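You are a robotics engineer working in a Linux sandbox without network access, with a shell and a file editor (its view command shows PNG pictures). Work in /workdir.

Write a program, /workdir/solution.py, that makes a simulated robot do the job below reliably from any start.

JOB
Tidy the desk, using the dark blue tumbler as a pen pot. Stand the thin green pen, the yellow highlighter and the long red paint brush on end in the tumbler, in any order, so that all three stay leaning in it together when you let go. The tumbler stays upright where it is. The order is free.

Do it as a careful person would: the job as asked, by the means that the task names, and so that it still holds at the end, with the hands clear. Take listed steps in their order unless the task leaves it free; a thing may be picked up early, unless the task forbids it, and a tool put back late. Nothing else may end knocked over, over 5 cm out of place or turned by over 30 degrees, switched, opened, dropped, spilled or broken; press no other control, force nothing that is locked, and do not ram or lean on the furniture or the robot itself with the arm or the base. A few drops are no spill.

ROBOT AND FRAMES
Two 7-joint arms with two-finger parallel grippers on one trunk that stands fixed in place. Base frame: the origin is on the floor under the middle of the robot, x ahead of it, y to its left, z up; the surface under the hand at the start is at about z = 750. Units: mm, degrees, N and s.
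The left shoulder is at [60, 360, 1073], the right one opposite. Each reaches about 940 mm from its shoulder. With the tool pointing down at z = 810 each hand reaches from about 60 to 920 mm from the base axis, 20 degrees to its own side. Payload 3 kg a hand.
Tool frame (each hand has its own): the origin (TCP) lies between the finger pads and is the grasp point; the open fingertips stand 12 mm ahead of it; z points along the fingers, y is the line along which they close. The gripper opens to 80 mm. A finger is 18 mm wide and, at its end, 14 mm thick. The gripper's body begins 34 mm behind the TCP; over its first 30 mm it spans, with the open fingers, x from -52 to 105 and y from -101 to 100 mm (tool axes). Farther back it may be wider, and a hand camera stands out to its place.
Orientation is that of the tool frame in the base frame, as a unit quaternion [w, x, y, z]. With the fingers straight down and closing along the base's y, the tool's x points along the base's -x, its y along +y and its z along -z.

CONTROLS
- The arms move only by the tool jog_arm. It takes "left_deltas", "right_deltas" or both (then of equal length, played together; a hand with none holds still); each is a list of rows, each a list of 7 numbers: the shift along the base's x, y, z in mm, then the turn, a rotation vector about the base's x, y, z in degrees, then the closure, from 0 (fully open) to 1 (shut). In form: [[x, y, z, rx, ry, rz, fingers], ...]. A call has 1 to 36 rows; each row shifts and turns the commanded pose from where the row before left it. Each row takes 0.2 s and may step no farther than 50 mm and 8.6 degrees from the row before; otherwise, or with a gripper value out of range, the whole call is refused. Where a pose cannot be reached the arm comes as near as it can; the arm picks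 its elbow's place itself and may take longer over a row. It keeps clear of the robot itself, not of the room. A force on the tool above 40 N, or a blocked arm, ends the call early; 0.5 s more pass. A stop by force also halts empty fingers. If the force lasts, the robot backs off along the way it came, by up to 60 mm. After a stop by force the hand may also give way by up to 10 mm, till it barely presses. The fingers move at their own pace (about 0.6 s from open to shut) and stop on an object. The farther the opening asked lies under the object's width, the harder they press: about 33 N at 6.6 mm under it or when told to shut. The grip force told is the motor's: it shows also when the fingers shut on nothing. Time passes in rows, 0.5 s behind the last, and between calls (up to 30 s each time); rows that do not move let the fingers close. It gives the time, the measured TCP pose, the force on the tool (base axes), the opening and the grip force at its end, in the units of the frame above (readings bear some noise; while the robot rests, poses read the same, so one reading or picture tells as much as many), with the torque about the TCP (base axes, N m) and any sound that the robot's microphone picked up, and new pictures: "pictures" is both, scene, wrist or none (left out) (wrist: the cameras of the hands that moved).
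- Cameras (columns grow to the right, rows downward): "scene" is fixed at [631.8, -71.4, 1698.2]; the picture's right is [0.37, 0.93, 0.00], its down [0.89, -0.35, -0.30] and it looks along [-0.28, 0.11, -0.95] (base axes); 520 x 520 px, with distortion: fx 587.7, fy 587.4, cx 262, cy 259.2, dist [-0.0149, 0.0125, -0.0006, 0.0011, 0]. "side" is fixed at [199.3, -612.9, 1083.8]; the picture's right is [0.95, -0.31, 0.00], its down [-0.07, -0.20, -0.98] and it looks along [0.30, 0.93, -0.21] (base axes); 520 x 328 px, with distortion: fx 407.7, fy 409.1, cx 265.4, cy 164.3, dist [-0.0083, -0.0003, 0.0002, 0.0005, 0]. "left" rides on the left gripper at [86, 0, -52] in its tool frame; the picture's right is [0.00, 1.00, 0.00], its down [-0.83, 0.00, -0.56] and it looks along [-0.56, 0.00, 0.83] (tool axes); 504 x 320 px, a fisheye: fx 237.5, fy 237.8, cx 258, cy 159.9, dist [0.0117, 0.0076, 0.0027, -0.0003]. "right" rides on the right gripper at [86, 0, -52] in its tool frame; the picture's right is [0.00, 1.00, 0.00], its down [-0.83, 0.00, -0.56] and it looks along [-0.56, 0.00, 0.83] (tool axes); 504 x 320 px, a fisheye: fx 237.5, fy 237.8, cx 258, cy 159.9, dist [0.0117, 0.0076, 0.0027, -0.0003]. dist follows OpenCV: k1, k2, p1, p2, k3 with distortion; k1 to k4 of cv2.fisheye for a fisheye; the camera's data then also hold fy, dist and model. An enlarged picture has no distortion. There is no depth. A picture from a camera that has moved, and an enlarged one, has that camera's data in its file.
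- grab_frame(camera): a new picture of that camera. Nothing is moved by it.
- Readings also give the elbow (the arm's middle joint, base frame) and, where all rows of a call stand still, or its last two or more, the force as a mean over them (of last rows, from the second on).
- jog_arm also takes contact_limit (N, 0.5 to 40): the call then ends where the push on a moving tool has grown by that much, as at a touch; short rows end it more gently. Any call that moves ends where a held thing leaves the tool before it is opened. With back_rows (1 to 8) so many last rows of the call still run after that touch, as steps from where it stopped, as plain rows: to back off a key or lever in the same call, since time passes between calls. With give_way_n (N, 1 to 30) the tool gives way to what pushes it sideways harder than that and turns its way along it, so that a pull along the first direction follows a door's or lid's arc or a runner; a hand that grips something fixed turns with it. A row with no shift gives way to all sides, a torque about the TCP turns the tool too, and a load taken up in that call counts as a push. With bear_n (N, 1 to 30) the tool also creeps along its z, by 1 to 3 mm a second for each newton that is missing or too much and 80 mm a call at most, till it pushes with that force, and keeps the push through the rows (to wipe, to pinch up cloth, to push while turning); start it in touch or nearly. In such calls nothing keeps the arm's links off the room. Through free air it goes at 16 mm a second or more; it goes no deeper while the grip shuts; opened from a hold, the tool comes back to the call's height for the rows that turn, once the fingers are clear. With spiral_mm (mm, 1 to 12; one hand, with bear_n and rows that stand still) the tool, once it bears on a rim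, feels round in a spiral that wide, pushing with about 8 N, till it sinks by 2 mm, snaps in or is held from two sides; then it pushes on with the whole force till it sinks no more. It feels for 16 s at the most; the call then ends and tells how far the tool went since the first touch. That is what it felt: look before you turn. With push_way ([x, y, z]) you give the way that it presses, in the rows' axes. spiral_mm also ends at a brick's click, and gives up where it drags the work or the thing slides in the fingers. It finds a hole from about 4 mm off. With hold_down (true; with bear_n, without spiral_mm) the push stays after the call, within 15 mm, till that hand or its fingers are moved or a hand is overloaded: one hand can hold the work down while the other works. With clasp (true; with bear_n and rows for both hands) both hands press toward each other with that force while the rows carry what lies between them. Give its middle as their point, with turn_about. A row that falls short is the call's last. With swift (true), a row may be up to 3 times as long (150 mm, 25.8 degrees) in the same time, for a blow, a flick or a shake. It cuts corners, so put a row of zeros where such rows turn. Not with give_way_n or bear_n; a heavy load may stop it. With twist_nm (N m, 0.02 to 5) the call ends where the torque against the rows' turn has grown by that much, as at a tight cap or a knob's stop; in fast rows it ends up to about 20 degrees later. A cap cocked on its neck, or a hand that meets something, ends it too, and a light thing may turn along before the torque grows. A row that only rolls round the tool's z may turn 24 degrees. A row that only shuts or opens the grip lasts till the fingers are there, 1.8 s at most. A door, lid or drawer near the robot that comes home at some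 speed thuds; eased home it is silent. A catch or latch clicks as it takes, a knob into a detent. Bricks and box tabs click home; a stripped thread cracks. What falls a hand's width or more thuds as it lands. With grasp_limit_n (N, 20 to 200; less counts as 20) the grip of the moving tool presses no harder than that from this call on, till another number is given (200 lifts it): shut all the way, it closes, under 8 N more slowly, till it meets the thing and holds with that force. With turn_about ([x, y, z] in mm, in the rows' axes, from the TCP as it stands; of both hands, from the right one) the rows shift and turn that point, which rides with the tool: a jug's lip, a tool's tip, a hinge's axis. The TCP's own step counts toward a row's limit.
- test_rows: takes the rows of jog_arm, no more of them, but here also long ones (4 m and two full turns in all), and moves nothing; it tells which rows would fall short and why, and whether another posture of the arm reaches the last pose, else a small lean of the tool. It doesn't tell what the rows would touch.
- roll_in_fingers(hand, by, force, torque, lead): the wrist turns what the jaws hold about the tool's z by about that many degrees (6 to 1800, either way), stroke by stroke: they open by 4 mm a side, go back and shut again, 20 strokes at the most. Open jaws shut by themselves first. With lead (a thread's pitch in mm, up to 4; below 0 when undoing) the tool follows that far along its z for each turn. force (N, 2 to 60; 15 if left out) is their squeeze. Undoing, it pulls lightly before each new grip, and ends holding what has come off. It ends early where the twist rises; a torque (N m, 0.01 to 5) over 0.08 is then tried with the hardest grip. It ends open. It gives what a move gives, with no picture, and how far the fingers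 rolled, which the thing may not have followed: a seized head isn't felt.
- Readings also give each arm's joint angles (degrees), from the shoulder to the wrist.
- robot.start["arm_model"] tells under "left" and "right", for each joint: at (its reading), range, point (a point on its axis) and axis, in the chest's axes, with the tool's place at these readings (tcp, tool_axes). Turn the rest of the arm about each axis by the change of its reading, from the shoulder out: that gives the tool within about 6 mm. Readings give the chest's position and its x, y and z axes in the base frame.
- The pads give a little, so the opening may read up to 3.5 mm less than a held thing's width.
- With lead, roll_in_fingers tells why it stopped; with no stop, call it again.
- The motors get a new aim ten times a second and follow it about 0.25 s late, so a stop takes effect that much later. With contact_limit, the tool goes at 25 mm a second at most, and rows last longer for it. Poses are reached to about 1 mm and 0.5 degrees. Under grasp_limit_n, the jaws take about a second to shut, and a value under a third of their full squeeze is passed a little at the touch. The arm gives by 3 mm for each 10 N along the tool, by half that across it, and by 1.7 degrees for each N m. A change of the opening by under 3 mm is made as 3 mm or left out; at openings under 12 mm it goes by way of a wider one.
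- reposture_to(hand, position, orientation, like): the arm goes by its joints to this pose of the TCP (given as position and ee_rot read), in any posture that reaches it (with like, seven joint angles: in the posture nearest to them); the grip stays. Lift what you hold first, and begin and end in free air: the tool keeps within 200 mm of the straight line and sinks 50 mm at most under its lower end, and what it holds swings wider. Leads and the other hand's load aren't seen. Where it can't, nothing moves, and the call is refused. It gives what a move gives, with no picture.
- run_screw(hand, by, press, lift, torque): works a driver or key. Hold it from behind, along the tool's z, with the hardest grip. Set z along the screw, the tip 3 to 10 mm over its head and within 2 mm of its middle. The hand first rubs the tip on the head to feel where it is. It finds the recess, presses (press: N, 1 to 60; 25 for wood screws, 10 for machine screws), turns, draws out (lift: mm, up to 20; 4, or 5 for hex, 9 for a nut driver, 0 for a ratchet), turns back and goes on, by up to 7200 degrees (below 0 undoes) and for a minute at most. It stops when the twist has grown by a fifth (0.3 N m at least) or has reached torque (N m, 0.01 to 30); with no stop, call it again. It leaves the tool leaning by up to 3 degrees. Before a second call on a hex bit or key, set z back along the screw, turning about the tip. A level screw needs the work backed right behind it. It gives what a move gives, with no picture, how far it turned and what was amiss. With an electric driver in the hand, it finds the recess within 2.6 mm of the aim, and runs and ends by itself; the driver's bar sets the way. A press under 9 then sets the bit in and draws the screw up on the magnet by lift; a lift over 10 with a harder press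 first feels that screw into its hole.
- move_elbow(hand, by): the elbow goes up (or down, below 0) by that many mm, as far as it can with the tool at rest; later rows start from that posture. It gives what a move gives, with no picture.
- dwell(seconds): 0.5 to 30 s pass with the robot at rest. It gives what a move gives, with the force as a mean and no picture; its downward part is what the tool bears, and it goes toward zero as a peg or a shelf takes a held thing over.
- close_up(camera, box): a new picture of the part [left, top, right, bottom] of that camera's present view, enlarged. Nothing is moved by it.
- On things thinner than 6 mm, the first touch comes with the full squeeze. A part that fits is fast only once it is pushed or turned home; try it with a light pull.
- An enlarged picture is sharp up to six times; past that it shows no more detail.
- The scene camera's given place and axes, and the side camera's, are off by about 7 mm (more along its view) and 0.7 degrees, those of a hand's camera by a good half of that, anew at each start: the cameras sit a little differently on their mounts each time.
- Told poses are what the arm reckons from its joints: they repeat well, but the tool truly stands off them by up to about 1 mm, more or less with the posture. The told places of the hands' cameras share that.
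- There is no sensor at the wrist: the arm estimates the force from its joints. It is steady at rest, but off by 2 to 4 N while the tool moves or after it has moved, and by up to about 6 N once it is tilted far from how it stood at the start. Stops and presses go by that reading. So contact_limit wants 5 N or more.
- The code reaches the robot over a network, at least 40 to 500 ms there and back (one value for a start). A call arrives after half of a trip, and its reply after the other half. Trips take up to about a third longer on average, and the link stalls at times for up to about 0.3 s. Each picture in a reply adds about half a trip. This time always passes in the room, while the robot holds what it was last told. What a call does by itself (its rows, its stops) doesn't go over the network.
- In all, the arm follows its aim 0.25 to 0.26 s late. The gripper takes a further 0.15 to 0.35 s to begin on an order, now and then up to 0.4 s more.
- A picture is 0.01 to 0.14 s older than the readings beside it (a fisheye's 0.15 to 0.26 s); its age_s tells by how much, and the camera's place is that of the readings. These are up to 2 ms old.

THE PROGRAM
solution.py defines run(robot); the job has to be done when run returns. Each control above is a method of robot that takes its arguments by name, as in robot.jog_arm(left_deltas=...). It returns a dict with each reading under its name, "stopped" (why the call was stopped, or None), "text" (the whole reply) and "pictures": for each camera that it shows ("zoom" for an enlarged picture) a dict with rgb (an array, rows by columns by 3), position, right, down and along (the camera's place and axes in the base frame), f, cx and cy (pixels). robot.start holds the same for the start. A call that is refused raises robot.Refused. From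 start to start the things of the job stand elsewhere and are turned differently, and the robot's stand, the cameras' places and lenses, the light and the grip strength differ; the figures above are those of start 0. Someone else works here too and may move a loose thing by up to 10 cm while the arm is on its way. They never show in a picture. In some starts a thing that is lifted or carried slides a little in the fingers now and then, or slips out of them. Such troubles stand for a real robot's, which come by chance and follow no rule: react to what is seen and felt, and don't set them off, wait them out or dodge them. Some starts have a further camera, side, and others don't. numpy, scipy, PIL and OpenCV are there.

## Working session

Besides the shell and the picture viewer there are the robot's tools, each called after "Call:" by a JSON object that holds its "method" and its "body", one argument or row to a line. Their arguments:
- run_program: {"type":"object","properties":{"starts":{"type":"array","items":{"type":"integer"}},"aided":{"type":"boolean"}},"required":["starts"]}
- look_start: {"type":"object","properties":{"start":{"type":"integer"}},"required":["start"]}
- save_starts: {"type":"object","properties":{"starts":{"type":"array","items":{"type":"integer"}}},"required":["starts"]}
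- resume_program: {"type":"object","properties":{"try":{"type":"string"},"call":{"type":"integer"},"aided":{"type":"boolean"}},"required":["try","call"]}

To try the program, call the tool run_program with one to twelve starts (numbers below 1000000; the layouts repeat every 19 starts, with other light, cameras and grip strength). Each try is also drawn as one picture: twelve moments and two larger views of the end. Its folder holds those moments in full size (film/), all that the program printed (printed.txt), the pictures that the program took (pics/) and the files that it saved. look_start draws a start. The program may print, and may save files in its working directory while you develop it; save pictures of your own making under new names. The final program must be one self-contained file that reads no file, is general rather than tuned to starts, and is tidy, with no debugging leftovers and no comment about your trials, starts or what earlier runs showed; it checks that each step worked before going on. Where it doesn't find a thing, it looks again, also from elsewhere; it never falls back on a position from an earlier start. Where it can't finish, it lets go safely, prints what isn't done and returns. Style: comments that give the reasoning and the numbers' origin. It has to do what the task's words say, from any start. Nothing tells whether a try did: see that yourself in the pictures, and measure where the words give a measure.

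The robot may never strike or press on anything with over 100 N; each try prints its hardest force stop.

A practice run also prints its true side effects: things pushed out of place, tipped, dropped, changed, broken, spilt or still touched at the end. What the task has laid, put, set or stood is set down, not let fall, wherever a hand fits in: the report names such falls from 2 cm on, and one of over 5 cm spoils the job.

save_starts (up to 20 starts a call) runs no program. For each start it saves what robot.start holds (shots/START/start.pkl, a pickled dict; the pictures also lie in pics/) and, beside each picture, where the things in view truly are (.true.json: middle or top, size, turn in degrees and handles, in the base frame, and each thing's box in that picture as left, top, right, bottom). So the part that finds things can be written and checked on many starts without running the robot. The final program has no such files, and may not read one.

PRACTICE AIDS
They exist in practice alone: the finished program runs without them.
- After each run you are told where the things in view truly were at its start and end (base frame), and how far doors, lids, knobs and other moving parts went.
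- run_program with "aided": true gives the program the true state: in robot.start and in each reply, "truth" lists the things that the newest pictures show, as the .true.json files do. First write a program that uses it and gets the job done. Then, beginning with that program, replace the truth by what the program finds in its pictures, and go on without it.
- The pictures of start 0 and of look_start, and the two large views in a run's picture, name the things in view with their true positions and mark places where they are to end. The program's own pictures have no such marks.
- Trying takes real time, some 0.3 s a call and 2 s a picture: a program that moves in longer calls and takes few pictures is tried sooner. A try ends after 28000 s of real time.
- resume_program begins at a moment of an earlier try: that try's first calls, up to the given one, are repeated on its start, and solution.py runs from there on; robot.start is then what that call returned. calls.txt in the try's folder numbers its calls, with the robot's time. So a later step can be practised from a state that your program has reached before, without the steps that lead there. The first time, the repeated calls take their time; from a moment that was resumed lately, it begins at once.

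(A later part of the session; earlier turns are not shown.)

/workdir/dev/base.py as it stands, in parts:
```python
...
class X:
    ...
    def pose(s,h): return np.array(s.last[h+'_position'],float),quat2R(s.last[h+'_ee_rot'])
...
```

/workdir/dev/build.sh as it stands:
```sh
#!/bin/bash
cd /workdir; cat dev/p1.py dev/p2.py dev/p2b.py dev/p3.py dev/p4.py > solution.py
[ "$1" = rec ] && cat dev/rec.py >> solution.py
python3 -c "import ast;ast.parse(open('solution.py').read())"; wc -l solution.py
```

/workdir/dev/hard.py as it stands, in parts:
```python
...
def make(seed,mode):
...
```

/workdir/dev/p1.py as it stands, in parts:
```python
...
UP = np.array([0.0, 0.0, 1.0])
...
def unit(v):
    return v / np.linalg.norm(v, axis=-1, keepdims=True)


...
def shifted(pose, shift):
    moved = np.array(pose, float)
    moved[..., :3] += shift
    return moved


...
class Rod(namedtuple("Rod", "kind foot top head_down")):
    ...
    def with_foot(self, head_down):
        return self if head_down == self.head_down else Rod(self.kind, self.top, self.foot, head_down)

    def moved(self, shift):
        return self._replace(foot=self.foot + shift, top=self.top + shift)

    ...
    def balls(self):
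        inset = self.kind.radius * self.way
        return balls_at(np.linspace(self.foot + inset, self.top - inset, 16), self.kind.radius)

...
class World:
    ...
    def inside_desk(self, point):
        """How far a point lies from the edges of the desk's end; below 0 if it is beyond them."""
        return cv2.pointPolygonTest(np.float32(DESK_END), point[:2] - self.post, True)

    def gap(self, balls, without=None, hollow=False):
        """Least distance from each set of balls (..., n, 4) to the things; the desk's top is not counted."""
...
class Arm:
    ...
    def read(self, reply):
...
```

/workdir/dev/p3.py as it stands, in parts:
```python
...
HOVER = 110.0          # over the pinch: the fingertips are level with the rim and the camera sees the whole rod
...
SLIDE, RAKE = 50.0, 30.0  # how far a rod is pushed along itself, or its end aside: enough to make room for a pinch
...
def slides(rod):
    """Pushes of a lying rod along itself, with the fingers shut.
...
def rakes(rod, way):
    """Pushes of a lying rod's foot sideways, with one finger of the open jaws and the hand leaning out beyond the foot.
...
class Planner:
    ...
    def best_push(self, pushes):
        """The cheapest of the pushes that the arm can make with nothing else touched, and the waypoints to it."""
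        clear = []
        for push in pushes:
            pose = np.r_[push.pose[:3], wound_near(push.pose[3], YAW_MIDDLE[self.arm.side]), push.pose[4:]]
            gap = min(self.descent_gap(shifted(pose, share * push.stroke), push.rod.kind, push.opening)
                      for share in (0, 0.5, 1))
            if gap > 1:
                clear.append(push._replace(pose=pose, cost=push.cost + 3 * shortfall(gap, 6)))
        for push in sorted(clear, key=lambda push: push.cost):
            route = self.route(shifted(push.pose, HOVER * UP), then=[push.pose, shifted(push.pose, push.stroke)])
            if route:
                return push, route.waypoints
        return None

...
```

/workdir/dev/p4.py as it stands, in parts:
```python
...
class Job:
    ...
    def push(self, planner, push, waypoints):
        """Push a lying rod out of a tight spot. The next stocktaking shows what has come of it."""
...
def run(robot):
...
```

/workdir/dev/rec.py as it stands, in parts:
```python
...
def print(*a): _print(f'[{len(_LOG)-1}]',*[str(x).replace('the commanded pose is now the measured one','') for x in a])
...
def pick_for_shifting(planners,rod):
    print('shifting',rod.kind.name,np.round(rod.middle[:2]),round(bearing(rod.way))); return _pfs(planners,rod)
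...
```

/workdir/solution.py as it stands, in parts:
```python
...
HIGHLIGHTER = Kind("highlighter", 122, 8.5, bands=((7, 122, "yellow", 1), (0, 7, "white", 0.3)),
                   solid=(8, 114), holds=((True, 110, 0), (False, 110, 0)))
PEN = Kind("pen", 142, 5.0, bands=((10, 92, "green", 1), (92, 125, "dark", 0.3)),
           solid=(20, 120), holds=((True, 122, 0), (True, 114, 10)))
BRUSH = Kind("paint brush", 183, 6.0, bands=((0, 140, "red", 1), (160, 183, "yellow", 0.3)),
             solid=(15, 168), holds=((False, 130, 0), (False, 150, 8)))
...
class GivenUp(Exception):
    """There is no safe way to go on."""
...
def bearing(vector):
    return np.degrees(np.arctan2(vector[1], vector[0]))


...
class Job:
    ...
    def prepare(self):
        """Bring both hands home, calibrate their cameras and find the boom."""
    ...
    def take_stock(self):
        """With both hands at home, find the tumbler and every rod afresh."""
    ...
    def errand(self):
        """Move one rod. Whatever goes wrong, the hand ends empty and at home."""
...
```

```bash
cd /workdir && export OMP_NUM_THREADS=1 && python3 - <<'E'
import re
p='dev/p3.py'; s=open(p).read()
old='''            route = self.route(shifted(push.pose, HOVER * UP), then=[push.pose, shifted(push.pose, push.stroke)])
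            if route:
'''
new='''            end = shifted(push.pose, push.stroke)
            route = self.route(shifted(push.pose, HOVER * UP), then=[push.pose, end, shifted(end, HOVER * UP)])
            if route:
'''
assert old in s; s=s.replace(old,new); open(p,'w').write(s)
E
(timeout 560 python3 dev/hard.py any 113 v > /tmp/o1.txt 2>&1 &) ; timeout 560 python3 dev/hard.py side 0,5,28,34 > /tmp/o2.txt 2>&1; sleep 5; cat /tmp/o1.txt /tmp/o2.txt
```

```text
  > PUSH highlighter left [567. -27. 764.   0.   0.  20.] [  0. -36.   0.] 80.0
  > pick highlighter left [550. -32. 764.  -7.   0.  20.] [  1. 114.  20.  15.  16.] cost 39 1
    SHIFT
  > pick highlighter right [428. 193. 765. 181.   0.  40.] [  0. 110.  40.   0.  16.] cost 0 1
CARRY hig plain 32 0.09 safe 32 0.09 3 3 0.2s
    in off43 [ 60.  -0. -40.] cost 15 [  4.   7.  44. 133.  52.   5. -64.]
  > pick pen left [ 514.  -94.  762. -219.    0.    0.] [ 0. 70.  0.  0. 16.] cost 0 2
    SHIFT
   test short [47. 83. 16. 27. -4. 98. 25.]
  > pick pen left [458. 218. 765.  29.   0.  40.] [  1. 122.  40.   0.  16.] cost 0 1
CARRY pen plain 23 0.50 safe 26 0.07 2 3 0.2s
    in off45 [-60.  -2. -35.] cost 21 [-12.  -3.  50. 137.  53.  20. -66.]
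  > pick paint brush right [359. -86. 765. -94.   0.  40.] [  0. 130.  40.   0.  16.] cost 0 1
CARRY pai plain 26 0.88 safe 30 0.59 1 2 0.5s
    in off67 [ 36.   3. -41.] cost 27 [-21.   6.  56. 136. -53.   1.  52.]
Done: all three stand in the tumbler.
RESULT 113 OK   highlighter anywhere at [-148.  214.] -179 | errands 6 shifts 102 cpu 92 [] [] 
RESULT 0 OK   highlighter beside paint brush gap 6 along -48 at [-326.  366.] -173 | errands 4 shifts 1 cpu 34 [] [] 
RESULT 5 FAIL paint brush beside pen gap 7 along 26 at [-241.  424.] 8 | errands 1 shifts 0 cpu 30 ['pen', 'paint brush'] [] 
RESULT 28 OK   highlighter beside pen gap 2 along -2 at [-276.  303.] 51 | errands 7 shifts 103 cpu 56 [] [] 
RESULT 34 OK   highlighter beside pen gap 12 along -20 at [-178.  296.] 21 | errands 5 shifts 101 cpu 37 [] [] 
```

```bash
cd /workdir && export OMP_NUM_THREADS=1 && cat dev/d11.py; cat > dev/d17.py <<'E'
import sys
_m,_s=sys.argv[1],int(sys.argv[2])
sys.argv=['x','any','999999:999999']; exec(open('/workdir/dev/hard.py').read())
print(make(_s,_m))
w=M.w
print('post',w.post,'tumbler',w.tumbler-w.post)
for k,r in w.lying.items(): print(k.name,r.foot[:2]-w.post,r.top[:2]-w.post)
_pf=push_for
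def push_for(planners,rods):
    world, rr = planners[0].world, [rod.with_foot(head_down) for rod in rods for head_down in (False, True)]
    outcomes = [('slide',rod.moved(SLIDE * rod.way), list(slides(rod))) for rod in rr]
    for rod, side in itertools.product(rr, (1, -1)):
        way = side * np.cross(UP, rod.way)
        foot = rod.top + rod.kind.length * unit(rod.foot + RAKE * way - rod.top)
        outcomes.append(('rake%d'%side,rod._replace(foot=foot), list(rakes(rod, way))))
    for n,pushed, pushes in outcomes:
        print(n,pushed.kind.name,pushed.head_down,'inside %.0f gap %.0f'%(world.inside_desk(pushed.middle),world.gap(pushed.balls(), pushed.kind)),[bool(p.best_push(pushes)) for p in planners],bool(pick_for_shifting(planners,pushed)))
    return _pf(planners,rods)
run(M)
E
python3 dev/d17.py side 5 2>&1 | tail -60
```

```text
import sys
src=open('/workdir/dev/hard.py').read().split("mode=sys.argv[1]")[0]; exec(src)
mode,seed=sys.argv[1],int(sys.argv[2]); print(make(seed,mode))
job=Job(M)
with contextlib.redirect_stdout(io.StringIO()):
    try: job.tidy()
    except GivenUp as e: pass
w=job.world
for k,r in w.standing.items(): print(k.name,r.foot-at_height(w.tumbler,0),r.top-at_height(w.tumbler,0))
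for k,rod in w.lying.items():
    print(k.name,rod.middle,bearing(rod.way),'tumbler',w.tumbler,'post',w.post)
    for p in job.planners:
        usual=grasp_at(Rod.lying_at(k,(0,0),0,False),standing_pinches(k)[0],0).held
        ins=list(p.insertions(usual))
        print(p.arm.side,'insertions',[(round(i.pose[3]),round(i.cost)) for i in ins],'delivery',bool(p.delivery(usual)))
        g=list(p.grasps(rod,standing_pinches(k))); print('  standing grasps',len(g),'reached',sum(bool(p.approach(x.pose)) for x in g))
        g=list(p.grasps(rod,shifting_pinches(k))); print('  shifting grasps',len(g),'reached',sum(bool(p.approach(x.pose)) for x in g[:40]))
        for hd in (False,True):
            g=list(p.pushes(rod.with_foot(hd))); print('  pushes',hd,len(g),'reached',sum(bool(p.route(shifted(x[1],HOVER*UP),then=[x[1]])) for x in g[:10]))
        g=list(p.grasps(rod,shifting_pinches(k))); print('   ',[(np.round(x.pose[3]),x.pinch.tilt,round(x.pinch.reach),x.pinch.skew) for x in g[:12]])
paint brush beside pen gap 7 along 26 at [-241.  424.] 8
post [ 650. -216.] tumbler [-121.  389.]
highlighter [-11. 215.] [-123.  167.]
pen [-336.  396.] [-194.  410.]
paint brush [-332.  411.] [-150.  437.]
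  > pick highlighter left [ 538.  -45.  765. -157.    0.   40.] [  0. 110.  40.   0.  16.] cost 0 1
CARRY hig plain 37 0.14 safe 25 0.08 2 2 0.1s
    in off44 [-60.   0. -40.] cost 8 [  8.  -8.  13. 144.  68.  27. -97.]
   test short [-27. -85.  77. 165.  77.  88.  84.]
   test short [-27. -85.  77. 166.  77.  89.  83.]
slide pen False inside 176 gap -115 [True, True] False
slide pen True inside 76 gap 6 [False, False] True
   test short [-28. -85.  77. 168.  76.  88.  81.]
   test short [-28. -85.  76. 168.  76.  88.  81.]
   test short [-28. -85.  77. 167.  76.  88.  82.]
slide paint brush False inside 200 gap 7 [True, True] False
slide paint brush True inside 100 gap 6 [False, False] True
rake1 pen False inside 127 gap -10 [False, False] True
rake-1 pen False inside 128 gap 10 [False, False] True
rake1 pen True inside 125 gap 8 [False, False] True
rake-1 pen True inside 124 gap -10 [False, False] True
rake1 paint brush False inside 151 gap 17 [False, False] True
rake-1 paint brush False inside 152 gap -10 [False, False] True
rake1 paint brush True inside 150 gap -115 [False, False] True
rake-1 paint brush True inside 148 gap 7 [False, False] True
   test short [-28. -85.  77. 168.  76.  88.  81.]
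   test short [-28. -85.  76. 168.  76.  88.  81.]
   test short [-28. -85.  77. 167.  76.  88.  82.]
   test short [-28. -85.  77. 168.  76.  88.  81.]
   test short [-28. -85.  76. 168.  76.  88.  81.]
   test short [-28. -85.  77. 167.  76.  88.  82.]
slide paint brush False inside 200 gap 7 [True, True] False
slide paint brush True inside 100 gap 6 [False, False] True
   test short [-27. -85.  77. 165.  77.  88.  84.]
   test short [-27. -85.  77. 166.  77.  89.  83.]
slide pen False inside 176 gap -115 [True, True] False
slide pen True inside 76 gap 6 [False, False] True
rake1 paint brush False inside 151 gap 17 [False, False] True
rake-1 paint brush False inside 152 gap -10 [False, False] True
rake1 paint brush True inside 150 gap -115 [False, False] True
rake-1 paint brush True inside 148 gap 7 [False, False] True
rake1 pen False inside 127 gap -10 [False, False] True
rake-1 pen False inside 128 gap 10 [False, False] True
rake1 pen True inside 125 gap 8 [False, False] True
rake-1 pen True inside 124 gap -10 [False, False] True
   test short [-28. -85.  77. 168.  76.  88.  81.]
   test short [-28. -85.  76. 168.  76.  88.  81.]
   test short [-28. -85.  77. 167.  76.  88.  82.]
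Stopped: what is left on the desk is out of reach or hemmed in
Not done; not seen standing in the tumbler: pen, paint brush
```

```bash
cd /workdir && export OMP_NUM_THREADS=1 && cat dev/rec.py; cat > dev/force2.py <<'E'
def tidy(s):
    s.prepare(); s.take_stock()
    plan=[(HIGHLIGHTER,True,'rake',1),(PEN,True,'rake',-1),(BRUSH,True,'rake',1),(HIGHLIGHTER,False,'rake',1),(PEN,False,'rake',-1),(BRUSH,False,'rake',1),(HIGHLIGHTER,False,'slide',0),(PEN,True,'slide',0)]
    for n,(kind,hd,what,side) in enumerate(plan):
        if kind not in s.world.lying: print('lost',kind.name); continue
        def ch():
            rod=s.world.lying[kind].with_foot(hd); w=s.world
            for sd in (side,-side):
                if what=='rake':
                    way=sd*np.cross(UP,rod.way); pushes=list(rakes(rod,way)); pushed=rod._replace(foot=rod.top+kind.length*unit(rod.foot+RAKE*way-rod.top))
                    if n%3: pushes=[p._replace(cost=p.cost-0.3*abs(p.pose[5])) for p in pushes]
                else: pushes=list(slides(rod)); pushed=rod.moved(SLIDE*rod.way)
                if w.inside_desk(pushed.middle)<45 or w.gap(pushed.balls(),kind)<0: continue
                found=[(pl,*b) for pl in s.planners for b in [pl.best_push(pushes)] if b]
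                if found:
                    pl,push,wp=min(found,key=lambda o:o[1].cost); print(what,kind.name,hd,pl.arm.side,np.round(push.pose),np.round(push.stroke),'rod',np.round(rod.foot),round(bearing(rod.way)))
                    return kind,pl,[lambda: s.push(pl,push,wp)]
            raise GivenUp('no way')
        s.choose=ch; before=s.world.lying[kind].with_foot(hd)
        try: s.errand()
        except GivenUp as e: print('skip',kind.name,hd,e); continue
        s.take_stock(); r=s.world.lying.get(kind)
        if r:
            r=r.with_foot(hd); a=np.cross(UP,before.way)
            print('    foot along %.0f across %.0f; top along %.0f across %.0f'%((r.foot-before.foot)@before.way,(r.foot-before.foot)@a,(r.top-before.top)@before.way,(r.top-before.top)@a))
Job.tidy=tidy
E
dev/build.sh && cat dev/force2.py >> solution.py
```

```text
# ======== development only: record all replies and the finders' calls
import pickle as _pk, time as _tm
_LOG=[]; _FINDS=[]
class _Rec:
    def __init__(s,r):
        if 'left' not in r.start.get('pictures',{}) or 'right' not in r.start['pictures']: r.start['pictures']={h:r.grab_frame(camera=h)['pictures'][h] for h in('left','right')}
        s._r=r; s.start=r.start; s.Refused=r.Refused; _LOG.append(('start',{},r.start)); s.t=0
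    def __getattr__(s,n):
        f=getattr(s._r,n)
        def g(**k):
            rep=f(**k); _LOG.append((n,k,rep)); s.t=rep.get('time_s',s.t)
            for p in rep.get('pictures',{}).values(): p['call']=len(_LOG)-1
            if rep.get('stopped') and 'as much as was asked' not in rep['stopped'] and 'left the tool' not in rep['stopped']: print(f'   [{len(_LOG)-1} t={s.t}] {n}:',rep['stopped'])
            for l in rep['text'].split('\n'):
                if 'sound' in l or 'heard' in l: print(f'   [{len(_LOG)-1} t={s.t}]',l)
            return rep
        return g
def _plain(a):
    if isinstance(a,View): return ('view',a.picture['call'],np.packbits(a.hidden))
    if isinstance(a,Rod): return ('rod',a.kind.name,a.foot,a.top,a.head_down)
    if isinstance(a,Kind): return ('kind',a.name)
    if type(a) in(list,tuple): return [_plain(b) for b in a]
    return a
def _wrap(n):
    f=globals()[n]
    def g(*a):
        r=f(*a); _FINDS.append((n,len(_LOG)-1,_plain(a),_plain(r))); return r
    globals()[n]=g
for _n in('find_lying','find_held','find_standing','find_tumbler','find_post','calibrate','find_clutter'): _wrap(_n)
_run=run
_print=print
def print(*a): _print(f'[{len(_LOG)-1}]',*[str(x).replace('the commanded pose is now the measured one','') for x in a])
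def run(robot):
    r=_Rec(robot); t=_tm.process_time()
    try: _run(r)
    finally:
        _print('cpu',round(_tm.process_time()-t,1))
        for n,k,rep in _LOG:
            for p in rep.get('pictures',{}).values(): p['rgb']=cv2.imencode('.png',p['rgb'])[1] if p['rgb'].ndim==3 else p['rgb']
        _pk.dump(_LOG,open('log.pkl','wb')); _pk.dump(_FINDS,open('finds.pkl','wb'))
_pfs=pick_for_shifting
def pick_for_shifting(planners,rod):
    print('shifting',rod.kind.name,np.round(rod.middle[:2]),round(bearing(rod.way))); return _pfs(planners,rod)
_pick,_push,_lay=Job.pick,Job.push,Job.lay_down
def _pi(s,p,g,w): print('  > pick',g.held.kind.name,p.arm.side,np.round(g.pose).tolist(),np.round(np.array(g.pinch,float)).tolist()); return _pick(s,p,g,w)
def _pu(s,pl,p,w): print('  > PUSH',p.rod.kind.name,pl.arm.side,np.round(p.pose).tolist(),np.round(p.stroke).tolist(),p.opening); return _push(s,pl,p,w)
Job.pick,Job.push=_pi,_pu
1665 solution.py
```

Call:
{"method": "run_program", "body": {
  "starts": [9504,9510]
}}

```text
start 9504: the program ran to its end; ended at 379 s after 225 calls; force stops 0; side effects: none; picture: runs/032_start9504/film.png
truly, at the start (base frame, mm): pen middle [352.0, -6.0, 755.0], turned -121.0 degrees; travel tumbler middle [523.0, 51.0, 808.0], turned 140.0 degrees; highlighter middle [537.0, -72.0, 758.0], turned 145.0 degrees; paint brush middle [372.0, 130.0, 756.0], turned 0.0 degrees; lower boom arm middle [650.0, -206.0, 1029.0], turned to -0.0 degrees (shut -25.0, open 20.0); upper boom arm middle [648.0, 82.0, 1251.0], turned to -0.0 degrees (shut -20.0, open 45.0); microphone middle [650.0, 497.0, 1174.0], turned to -0.0 degrees (shut -35.0, open 35.0); boom swivel middle [650.0, -215.0, 806.0], turned to -0.0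 degrees (shut -20.0, open 75.0); knotted sock middle [649.0, -211.0, 780.0]; mouse wheel middle [495.0, 416.0, 784.0], turned to 0.0 degrees (shut 0.0, open 360.0); studio speaker middle [888.0, 45.0, 930.0], turned -115.0 degrees; knotted sock middle [563.0, -227.0, 696.0]
truly, at the end (base frame, mm): pen middle [368.0, 39.0, 756.0], turned -114.0 degrees; travel tumbler middle [523.0, 51.0, 808.0], turned 141.0 degrees; highlighter middle [534.0, -75.0, 759.0], turned 103.0 degrees; paint brush middle [374.0, 127.0, 756.0], turned -24.0 degrees; lower boom arm middle [650.0, -206.0, 1029.0], turned to -0.0 degrees (shut -25.0, open 20.0); microphone middle [650.0, 497.0, 1174.0], turned to -0.0 degrees (shut -35.0, open 35.0); mouse wheel middle [495.0, 416.0, 784.0], turned to 0.0 degrees (shut 0.0, open 360.0); computer mouse middle [465.0, 412.0, 773.0], turned -82.0 degrees; black keyboard mute key middle [450.0, 572.0, 774.0], slid to -0.0 (shut 0.0, open 4.0); black keyboard number pad enter key middle [469.0, 572.0, 774.0], slid to -0.0 (shut 0.0, open 4.0); boom swivel middle [650.0, -215.0, 806.0], turned to -0.0 degrees (shut -20.0, open 75.0); black keyboard calc key middle [488.0, 573.0, 774.0], slid to -0.0 (shut 0.0, open 4.0); black keyboard number pad dot key middle [450.0, 591.0, 774.0], slid to -0.0 (shut 0.0, open 4.0); black keyboard plus key middle [507.0, 573.0, 774.0], slid to -0.0 (shut 0.0, open 4.0); black keyboard number pad three key middle [469.0, 591.0, 774.0], slid to -0.0 (shut 0.0, open 4.0); black keyboard number pad minus key middle [526.0, 574.0, 774.0], slid to -0.0 (shut 0.0, open 4.0)
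truly, parts that move: lower boom arm turns from -25 (shut) to 20 (open) degrees: -0 at the start, -0 to -0 on the way, -0 at the end; upper boom arm turns from -20 (shut) to 45 (open) degrees: -0 at the start, -0 to -0 on the way, -0 at the end; microphone turns from -35 (shut) to 35 (open) degrees: -0 at the start, -0 to -0 on the way, -0 at the end; boom swivel turns from -20 (shut) to 75 (open) degrees: -0 at the start, -0 to -0 on the way, -0 at the end; mouse wheel turns from 0 (shut) to 360 (open) degrees: 0 at the start, 0 to 0 on the way, 0 at the end; black keyboard mute key slides from 0 (shut) to 4 (open) mm: -0 at the start, -0 to -0 on the way, -0 at the end; black keyboard number pad enter key slides from 0 (shut) to 4 (open) mm: -0 at the start, -0 to -0 on the way, -0 at the end; black keyboard calc key slides from 0 (shut) to 4 (open) mm: -0 at the start, -0 to -0 on the way, -0 at the end
rake highlighter True right [431. -81. 762. 114.   0.   0.] [21. 29. -0.] rod [485. -38. 758.] -36
    foot along 6 across 25; top along 0 across -13
rake pen True left [ 262.  -32.  765. -121.    0.   40.] [ 31. -18.  -0.] rod [315. -69. 755.] 59
    foot along 7 across -31; top along -8 across 34
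rake paint brush True left [456. 195. 762.   0.   0.   0.] [  0. -36.   0.] rod [461. 129. 756.] -180
    foot along 3 across 35; top along -1 across -4
rake highlighter False left [629. -75. 762. -54.   0.   0.] [-29. -21.   0.] rod [ 576. -119.  758.] 126
    foot along 6 across 34; top along -5 across -15
rake pen False left [289.  62. 765.  87.   0.  40.] [36. -2.  0.] rod [354.  63. 755.] -93
Fetching the pen: the push on the pen met resistance
    foot along 5 across 22; top along -4 across -29
rake paint brush False right [271.  67. 765. 168.   0.  40.] [ 7. 35. -0.] rod [279. 132. 756.] -12
    foot along 3 across 33; top along -1 across -8
skip highlighter False no way
slide pen True left [310. -87. 762.  65.   0.   0.] [23. 51.  0.] rod [317. -73. 755.] 65
    foot along 51 across -0; top along 51 across 1
Not done; not seen standing in the tumbler: highlighter, pen, paint brush

start 9510: the program ran to its end; ended at 196 s after 122 calls; force stops 0; side effects: none; picture: runs/032_start9510/film.png
truly, at the start (base frame, mm): pen middle [426.0, 40.0, 755.0], turned 15.0 degrees; travel tumbler middle [559.0, 23.0, 808.0], turned -73.0 degrees; highlighter middle [421.0, -67.0, 758.0], turned -152.0 degrees; paint brush middle [472.0, 170.0, 756.0], turned 8.0 degrees; lower boom arm middle [700.0, -206.0, 1029.0], turned to -0.0 degrees (shut -25.0, open 20.0); upper boom arm middle [698.0, 82.0, 1251.0], turned to -0.0 degrees (shut -20.0, open 45.0); microphone middle [700.0, 497.0, 1174.0], turned to -0.0 degrees (shut -35.0, open 35.0); boom swivel middle [700.0, -215.0, 806.0], turned to -0.0 degrees (shut -20.0, open 75.0); knotted sock middle [699.0, -211.0, 780.0]; mouse wheel middle [545.0, 416.0, 784.0], turned to 0.0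 degrees (shut 0.0, open 360.0); computer mouse middle [515.0, 412.0, 773.0], turned -82.0 degrees; knotted sock middle [613.0, -227.0, 696.0]
truly, at the end (base frame, mm): pen middle [425.0, 38.0, 755.0], turned 11.0 degrees; travel tumbler middle [559.0, 23.0, 808.0], turned -73.0 degrees; highlighter middle [417.0, -66.0, 758.0], turned 162.0 degrees; paint brush middle [447.0, 74.0, 756.0], turned -19.0 degrees; lower boom arm middle [700.0, -206.0, 1029.0], turned to -0.0 degrees (shut -25.0, open 20.0); microphone middle [700.0, 497.0, 1174.0], turned to -0.0 degrees (shut -35.0, open 35.0); mouse wheel middle [545.0, 416.0, 784.0], turned to -0.0 degrees (shut 0.0, open 360.0); computer mouse middle [515.0, 412.0, 773.0], turned -82.0 degrees; black keyboard mute key middle [500.0, 572.0, 774.0], slid to -0.0 (shut 0.0, open 4.0); black keyboard number pad enter key middle [519.0, 572.0, 774.0], slid to -0.0 (shut 0.0, open 4.0); black keyboard number pad dot key middle [499.0, 591.0, 774.0], slid to -0.0 (shut 0.0, open 4.0); black keyboard calc key middle [538.0, 573.0, 774.0], slid to -0.0 (shut 0.0, open 4.0); black keyboard number pad three key middle [518.0, 591.0, 774.0], slid to -0.0 (shut 0.0, open 4.0); black keyboard plus key middle [557.0, 573.0, 774.0], slid to -0.0 (shut 0.0, open 4.0); black keyboard number pad zero key middle [499.0, 610.0, 774.0], slid to -0.0 (shut 0.0, open 4.0); black keyboard number pad six key middle [537.0, 592.0, 774.0], slid to -0.0 (shut 0.0, open 4.0)
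truly, parts that move: lower boom arm turns from -25 (shut) to 20 (open) degrees: -0 at the start, -0 to -0 on the way, -0 at the end; upper boom arm turns from -20 (shut) to 45 (open) degrees: -0 at the start, -0 to -0 on the way, -0 at the end; microphone turns from -35 (shut) to 35 (open) degrees: -0 at the start, -0 to -0 on the way, -0 at the end; boom swivel turns from -20 (shut) to 75 (open) degrees: -0 at the start, -0 to -0 on the way, -0 at the end; mouse wheel turns from 0 (shut) to 360 (open) degrees: 0 at the start, 0 to 0 on the way, -0 at the end; black keyboard mute key slides from 0 (shut) to 4 (open) mm: -0 at the start, -0 to -0 on the way, -0 at the end; black keyboard number pad enter key slides from 0 (shut) to 4 (open) mm: -0 at the start, -0 to -0 on the way, -0 at the end; black keyboard number pad dot key slides from 0 (shut) to 4 (open) mm: -0 at the start, -0 to -0 on the way, -0 at the end
rake highlighter True left [ 402. -156.  762. -152.    0.    0.] [-17.  32.   0.] rod [366. -98. 758.] 28
    foot along 5 across 34; top along -3 across -10
skip pen True no way
rake paint brush True left [535. 244. 765.  23.   0.  40.] [  5. -36.   0.] rod [562. 181. 756.] -172
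    foot along 50 across 133; top along 30 across 50
rake highlighter False left [473. -77. 762.   7.   0.   0.] [  4. -36.   0.] rod [475. -51. 758.] -173
    foot along 6 across 37; top along -6 across -16
skip pen False no way
skip paint brush False no way
skip highlighter False no way
skip pen True no way
Not done; not seen standing in the tumbler: highlighter, pen, paint brush
```

```bash
cd /workdir && dev/build.sh && sed -n 1,272p dev/p1.py
```

```text
1665 solution.py
"""Stand a pen, a highlighter and a paint brush on end in a tumbler.

Each of the three (a "rod" below) is pinched near one end with the hand leaning back along it, so that a
turn of the wrist stands it up with the hand still above it. It is then lowered along a free line into the
tumbler until its foot touches the floor, and let go. One arm works at a time. The other waits at its home
pose, from where its camera watches the tumbler and how the rod sits in the fingers.

Units are mm, degrees and N. A pose is (x, y, z, yaw, roll, pitch): the TCP, and turns about z, x and y of a
hand that points straight down with its camera toward the robot. Yaw is not wrapped, so it also tells which
way round the wrist is wound.
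"""
import contextlib
import copy
import functools
import itertools
from collections import Counter, namedtuple

import cv2
import numpy as np
from scipy.optimize import least_squares, minimize
from scipy.spatial.transform import Rotation

# ---------------------------------------------------------------- sizes of the things and of the robot

DESK = 750.0                     # the desk's top, as the robot's description gives it
WORK_AREA = (230, 800, -330, 400)  # x and y range searched: the end of the desk that both arms reach

# Outlines measured on maps of the desk, from the foot of the microphone boom's post: the mat's end, and the desk's.
MAT = np.array([(-359, 680), (-353, 455), (52, 464), (48, 680)])
DESK_END = np.array([(-415, 680), (-380, 300), (-325, 100), (-305, 45), (-260, 12), (300, 10), (300, 680)])

# The tumbler is a cone, 115 high, 79 across at the rim and 60 at the base; its floor lies 3 above the desk.
RIM, FLOOR = DESK + 115, DESK + 3
RIM_RADIUS, BASE_RADIUS, WALL = 39.5, 30.0, 2.5

# A rod runs from its tail to its head (the highlighter's cap, the pen's point, the brush's bristles).
# `bands` are its stretches of colour, (from, to, tone, weight) measured from the tail, its own paint first.
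# `solid` is the stretch, also from the tail, that the pads can hold: not the tips, nor the pen's thin point or button.
# `holds` are the ways to hold it, (head down?, distance from the foot to the pinch, cost): the pinch has to
# stay about at the rim, 112 over the floor, and leave some length beyond it. The pen goes in point down
# and the brush bristles up.
Kind = namedtuple("Kind", "name length radius bands solid holds")
HIGHLIGHTER = Kind("highlighter", 122, 8.5, bands=((7, 122, "yellow", 1), (0, 7, "white", 0.3)),
                   solid=(8, 114), holds=((True, 110, 0), (False, 110, 0)))
PEN = Kind("pen", 142, 5.0, bands=((10, 92, "green", 1), (92, 125, "dark", 0.3)),
           solid=(20, 120), holds=((True, 122, 0), (True, 114, 10)))
BRUSH = Kind("paint brush", 183, 6.0, bands=((0, 140, "red", 1), (160, 183, "yellow", 0.3)),
             solid=(15, 168), holds=((False, 130, 0), (False, 150, 8)))
KINDS = (HIGHLIGHTER, PEN, BRUSH)  # shortest first: the fingers then stay above what is already in the tumbler

UP = np.array([0.0, 0.0, 1.0])
HAND_DOWN = np.diag([-1.0, 1.0, -1.0])
FULL_OPENING = 80.0
MOST_ROWS = 36
OVERHEAD = 1010.0  # a TCP this high clears the tallest thing, the brush in the tumbler, by 60
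TOUCH = 7.0  # N; the force reading drifts by up to 4 while the arm moves

# Home: high beside the work area, short of the microphone boom, the camera looking across the desk.
HOME = {"left": np.array([415.0, 385, 1085, -66, 0, -10]), "right": np.array([415.0, -280, 1085, 66, 0, -10])}


class Trouble(Exception):
    """A step did not work, but may on another try; the message says what was seen or felt."""


class GivenUp(Exception):
    """There is no safe way to go on."""


# ---------------------------------------------------------------- geometry

def unit(v):
    return v / np.linalg.norm(v, axis=-1, keepdims=True)


def shortfall(value, enough):
    return np.maximum(enough - value, 0)


def bearing(vector):
    return np.degrees(np.arctan2(vector[1], vector[0]))


def wound_near(yaw, near):
    return yaw + 360 * round((near - yaw) / 360)


def grid(*values):
    """All combinations of the values, one in each row."""
    return np.array(list(itertools.product(*values)), float)


def ring(radius, count):
    angle = np.linspace(0, 2 * np.pi, count, endpoint=False)
    return radius * np.c_[np.cos(angle), np.sin(angle)]


def at_height(xy, z):
    xy = np.asarray(xy, float)
    return np.concatenate([xy, np.broadcast_to(z, xy.shape[:-1])[..., None]], axis=-1)


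def level_way(degrees):
    return at_height(np.stack([np.cos(np.radians(degrees)), np.sin(np.radians(degrees))], axis=-1), 0)


def tool_axes(pose):
    return Rotation.from_euler("ZXY", np.asarray(pose)[..., 3:], degrees=True).as_matrix() @ HAND_DOWN


def from_tool(poses, points):
    """Where points of the tool frame lie at each of the poses: an array of poses by points by 3."""
    poses = np.atleast_2d(poses)
    return poses[:, None, :3] + np.einsum("nab,mb->nma", tool_axes(poses), points)


def shifted(pose, shift):
    moved = np.array(pose, float)
    moved[..., :3] += shift
    return moved


def steps(waypoints, mm=28.0, degrees=6.0):
    """The poses after the first waypoint, in steps well within a row's limits (50 mm, 8.6 degrees)."""
    poses = []
    for a, b in zip(waypoints, waypoints[1:]):
        turn = np.hypot(np.abs(b - a)[3:5].sum(), b[5] - a[5])
        count = int(np.ceil(max(np.linalg.norm(b[:3] - a[:3]) / mm, turn / degrees, 1)))
        poses.extend(np.linspace(a, b, count + 1)[1:])
    return np.array(poses)


def segment_distance(points, a, b):
    along = b - a
    share = np.clip((points - a) @ along / max(along @ along, 1e-9), 0, 1)
    return np.linalg.norm(points - a - share[..., None] * along, axis=-1)


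def balls_at(centres, radius):
    """Rows of (x, y, z, radius): everything that moves is modelled as such balls."""
    centres = np.asarray(centres, float)
    return np.concatenate([centres, np.full(centres.shape[:-1] + (1,), float(radius))], axis=-1)


def hand_balls(side, opening):
    """A hand in its tool frame, as measured in pictures; fine at the fingers, which enter the tumbler."""
    gap = opening / 2
    pads = balls_at(grid((-6.5, 6.5), (gap + 3, gap + 11.5), (9, 1.5, -6)), 3)
    flare = balls_at([(x, gap + y, z) for x in (-5.5, 5.5) for y, z in ((13, -14), (18, -22), (21, -30))], 5)
    finger = np.vstack([pads, flare])
    left = np.vstack([
        finger, finger * (1, -1, 1, 1),
        balls_at(grid((-13, 13), np.linspace(-93, 93, 14), (-43,)), 9),      # the body's front edges
        balls_at(grid((0,), np.linspace(-80, 80, 7), (-62, -94)), 25),       # the body
        balls_at(grid((-44,), (-9, 9), (-56, -67, -78)), 9),                 # the block on its back
        balls_at([(95, 0, -68)], 23),                                        # the camera
        balls_at([(72, 0, -78), (55, 0, -86), (38, 0, -92)], 11),            # its stalk
        balls_at([(0, 0, -135)], 52),                                        # the last link
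        balls_at(grid((-23, 0, 23), (45, 61, 77), (-117, -135)), 13),        # its handle
    ])
    return left if side == "left" else left * (1, -1, 1, 1)


class Rod(namedtuple("Rod", "kind foot top head_down")):
    """A rod's axis. `foot` is the end that goes down into the tumbler: the head if `head_down`, else the tail."""

    @classmethod
    def lying_at(cls, kind, xy, degrees, head_down):
        middle, half = at_height(xy, DESK + kind.radius), kind.length / 2 * level_way(degrees)
        return cls(kind, middle - half, middle + half, head_down)

    @property
    def middle(self):
        return (self.foot + self.top) / 2

    @property
    def way(self):
        return unit(self.top - self.foot)

    @property
    def level_pitch(self):
        """Of a rod in the tool frame: the pitch of the hand at which it lies level."""
        return np.degrees(np.arctan2(-self.way[2], -self.way[0]))

    def in_tool(self, pose):
        foot, top = (np.array([self.foot, self.top]) - pose[:3]) @ tool_axes(pose)
        return self._replace(foot=foot, top=top)

    def in_room(self, pose):
        foot, top = from_tool(pose, np.array([self.foot, self.top]))[0]
        return self._replace(foot=foot, top=top)

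    def with_foot(self, head_down):
        return self if head_down == self.head_down else Rod(self.kind, self.top, self.foot, head_down)

    def moved(self, shift):
        return self._replace(foot=self.foot + shift, top=self.top + shift)

    def apart(self, other):
        """How far the ends of two sightings of the rod lie apart."""
        other = other.with_foot(self.head_down)
        return max(np.linalg.norm(self.foot - other.foot), np.linalg.norm(self.top - other.top))

    def balls(self):
        inset = self.kind.radius * self.way
        return balls_at(np.linspace(self.foot + inset, self.top - inset, 16), self.kind.radius)

    def capsule(self):
        inset = self.kind.radius * self.way
        return self.foot + inset, self.top - inset / 2, self.kind.radius


class World:
    """What a moving arm has to keep clear of, as last seen."""

    def __init__(self):
        self.tumbler = None   # (x, y) of its axis
        self.lying = {}       # kind: Rod on the desk
        self.standing = {}    # kind: Rod in the tumbler
        self.lay_at = {kind: [] for kind in KINDS}  # the places from which each rod has had to be shifted
        self.post = None      # (x, y) of the microphone boom's post
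        self.fixtures = []    # capsules (end, end, radius) round the boom and its neighbours
        self.clutter = []     # capsules round other things on the desk

    def inside_desk(self, point):
        """How far a point lies from the edges of the desk's end; below 0 if it is beyond them."""
        return cv2.pointPolygonTest(np.float32(DESK_END), point[:2] - self.post, True)

    def gap(self, balls, without=None, hollow=False):
        """Least distance from each set of balls (..., n, 4) to the things; the desk's top is not counted."""
        rods = [rod.capsule() for rod in (*self.lying.values(), *self.standing.values()) if rod.kind is not without]
        gap = capsule_gap(balls, self.fixtures + self.clutter + rods)
        if self.tumbler is None:
            return gap
        section = np.stack([np.linalg.norm(balls[..., :2] - self.tumbler, axis=-1), balls[..., 2]], axis=-1)
        rim = np.array([RIM_RADIUS - WALL / 2, RIM - WALL / 2])
        shell = segment_distance(section, np.array([BASE_RADIUS - WALL / 2, DESK]), rim) - WALL / 2
        if not hollow:
            shell = np.where(section[..., 0] < rim[0], section[..., 1] - RIM, shell)
        return np.minimum(gap, (shell - balls[..., 3]).min(axis=-1))


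def capsule_gap(balls, capsules, far=60.0):
    """Least distance from each set of balls to the capsules (end, end, radius); those `far` from all are skipped."""
    centres = balls[..., :3]
    margin = balls[..., 3].max() + far
    low, high = centres.reshape(-1, 3).min(axis=0) - margin, centres.reshape(-1, 3).max(axis=0) + margin
    distance = np.full(centres.shape[:-1], margin)
    for a, b, radius in capsules:
        if (np.minimum(a, b) - radius < high).all() and (np.maximum(a, b) + radius > low).all():
            distance = np.minimum(distance, segment_distance(centres, a, b) - radius)
    return (distance - balls[..., 3]).min(axis=-1)


def fixtures_round(post):
    """Capsules round the microphone boom and the furniture by it, from the found foot of its post."""
    parts = (
        ((0, 0, 0), (0, 25, 505), 32),           # the post
        ((0, 25, 505), (0, 556, 490), 40),       # the boom, across the desk
        ((0, 580, 480), (0, 740, 370), 95),      # the microphone in its mount
        ((0, 5, -8), (0, 5, -8), 72),            # the sock knotted round the post
        ((-75, 25, 28), (-95, -25, 5), 22),      # its end, over the desk's edge
        ((238, 261, 0), (238, 261, 260), 148),   # the speaker
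        ((-215, 628, 5), (-155, 628, 5), 42),    # the mouse
        ((330, 450, 250), (330, 1100, 250), 150),  # the monitor
        ((190, -290, 0), (190, -290, 330), 240),   # the cat tree beside the desk
    )
    origin = at_height(post, DESK)
    return [(origin + a, origin + b, radius) for a, b, radius in parts]


# ---------------------------------------------------------------- an arm
```

```bash
cd /workdir && export OMP_NUM_THREADS=1 && (timeout 570 python3 dev/mock.py 0 0:10 > /tmp/m1.txt 2>&1 &) ; timeout 560 python3 dev/mock.py 0 10:19 > /tmp/m2.txt 2>&1; sleep 15; grep -hE "RESULT|!!|Trace" /tmp/m1.txt /tmp/m2.txt
```

```text
RESULT 0 OK errands 3 shifts 0 bad 0 calls 189 tests 56 cpu 16
RESULT 1 OK errands 3 shifts 0 bad 0 calls 186 tests 59 cpu 23
RESULT 2 OK errands 3 shifts 0 bad 0 calls 190 tests 67 cpu 15
RESULT 3 OK errands 4 shifts 1 bad 0 calls 220 tests 49 cpu 41
RESULT 4 OK errands 4 shifts 1 bad 0 calls 221 tests 55 cpu 32
RESULT 5 OK errands 4 shifts 1 bad 0 calls 222 tests 95 cpu 35
RESULT 6 OK errands 4 shifts 1 bad 0 calls 223 tests 55 cpu 31
RESULT 7 OK errands 3 shifts 0 bad 0 calls 185 tests 42 cpu 17
RESULT 8 OK errands 3 shifts 0 bad 0 calls 185 tests 64 cpu 23
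RESULT 9 OK errands 5 shifts 2 bad 0 calls 255 tests 82 cpu 48
RESULT 10 OK errands 3 shifts 0 bad 0 calls 185 tests 47 cpu 19
RESULT 11 OK errands 3 shifts 0 bad 0 calls 185 tests 58 cpu 21
RESULT 12 OK errands 3 shifts 0 bad 0 calls 187 tests 56 cpu 30
!! left hand hits by 9 at [  97.  233. 1108.] from the tumbler
RESULT 13 OK errands 3 shifts 0 bad 1 calls 184 tests 59 cpu 16
RESULT 14 OK errands 3 shifts 0 bad 0 calls 187 tests 55 cpu 24
RESULT 15 OK errands 4 shifts 1 bad 0 calls 219 tests 81 cpu 50
RESULT 16 OK errands 3 shifts 0 bad 0 calls 187 tests 90 cpu 18
!! left hand hits by 2 at [ -76.  286. 1156.] from the tumbler
RESULT 17 OK errands 4 shifts 1 bad 1 calls 221 tests 68 cpu 47
RESULT 18 OK errands 4 shifts 1 bad 0 calls 225 tests 83 cpu 43
```

```bash
cd /workdir && dev/build.sh && python3 - <<'E'
import ast,re,collections
src=open('solution.py').read(); t=ast.parse(src)
names=collections.Counter(n.id for n in ast.walk(t) if isinstance(n,ast.Name) and isinstance(n.ctx,ast.Load))
attrs=collections.Counter(n.attr for n in ast.walk(t) if isinstance(n,ast.Attribute) and isinstance(n.ctx,ast.Load))
for n in ast.walk(t):
    if isinstance(n,(ast.FunctionDef,ast.ClassDef)) and not names[n.name] and not attrs[n.name]: print('unused def',n.name)
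    if isinstance(n,ast.Name) and isinstance(n.ctx,ast.Store) and not names[n.id]: print('unused name',n.id,n.lineno)
    if isinstance(n,ast.Attribute) and isinstance(n.ctx,ast.Store) and not attrs[n.attr]: print('unused attr',n.attr,n.lineno)
    if isinstance(n,(ast.Import,ast.ImportFrom)):
        for a in n.names:
            if not names[a.asname or a.name]: print('unused import',a.name)
print(max(map(len,src.splitlines())))
print([ (i+1,l) for i,l in enumerate(src.splitlines()) if re.search(r'#.*\b(trial|start \d|run|earlier|debug|TODO)\b',l)])
E
```

```text
1665 solution.py
unused import minimize
unused def run
unused def __init__
unused def __init__
unused def __init__
unused def __init__
unused def __init__
unused name _ 675
unused name _ 653
unused name _ 662
unused name _ 715
unused name _ 787
unused name _ 788
unused name _ 1338
unused name _ 1456
unused name _ 1580
unused name _ 353
unused name _ 391
unused name _ 1394
unused name _ 1417
120
[]
```

```bash
cd /workdir && sed -i 's/from scipy.optimize import least_squares, minimize/from scipy.optimize import least_squares/' dev/p1.py && grep -n "minimize" dev/p[1-4]*.py; dev/build.sh && cp solution.py dev/final_v7.py && md5sum solution.py
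```

```text
1665 solution.py
bcb525d4e8cfb5d3c666858e87366ac2  solution.py
```

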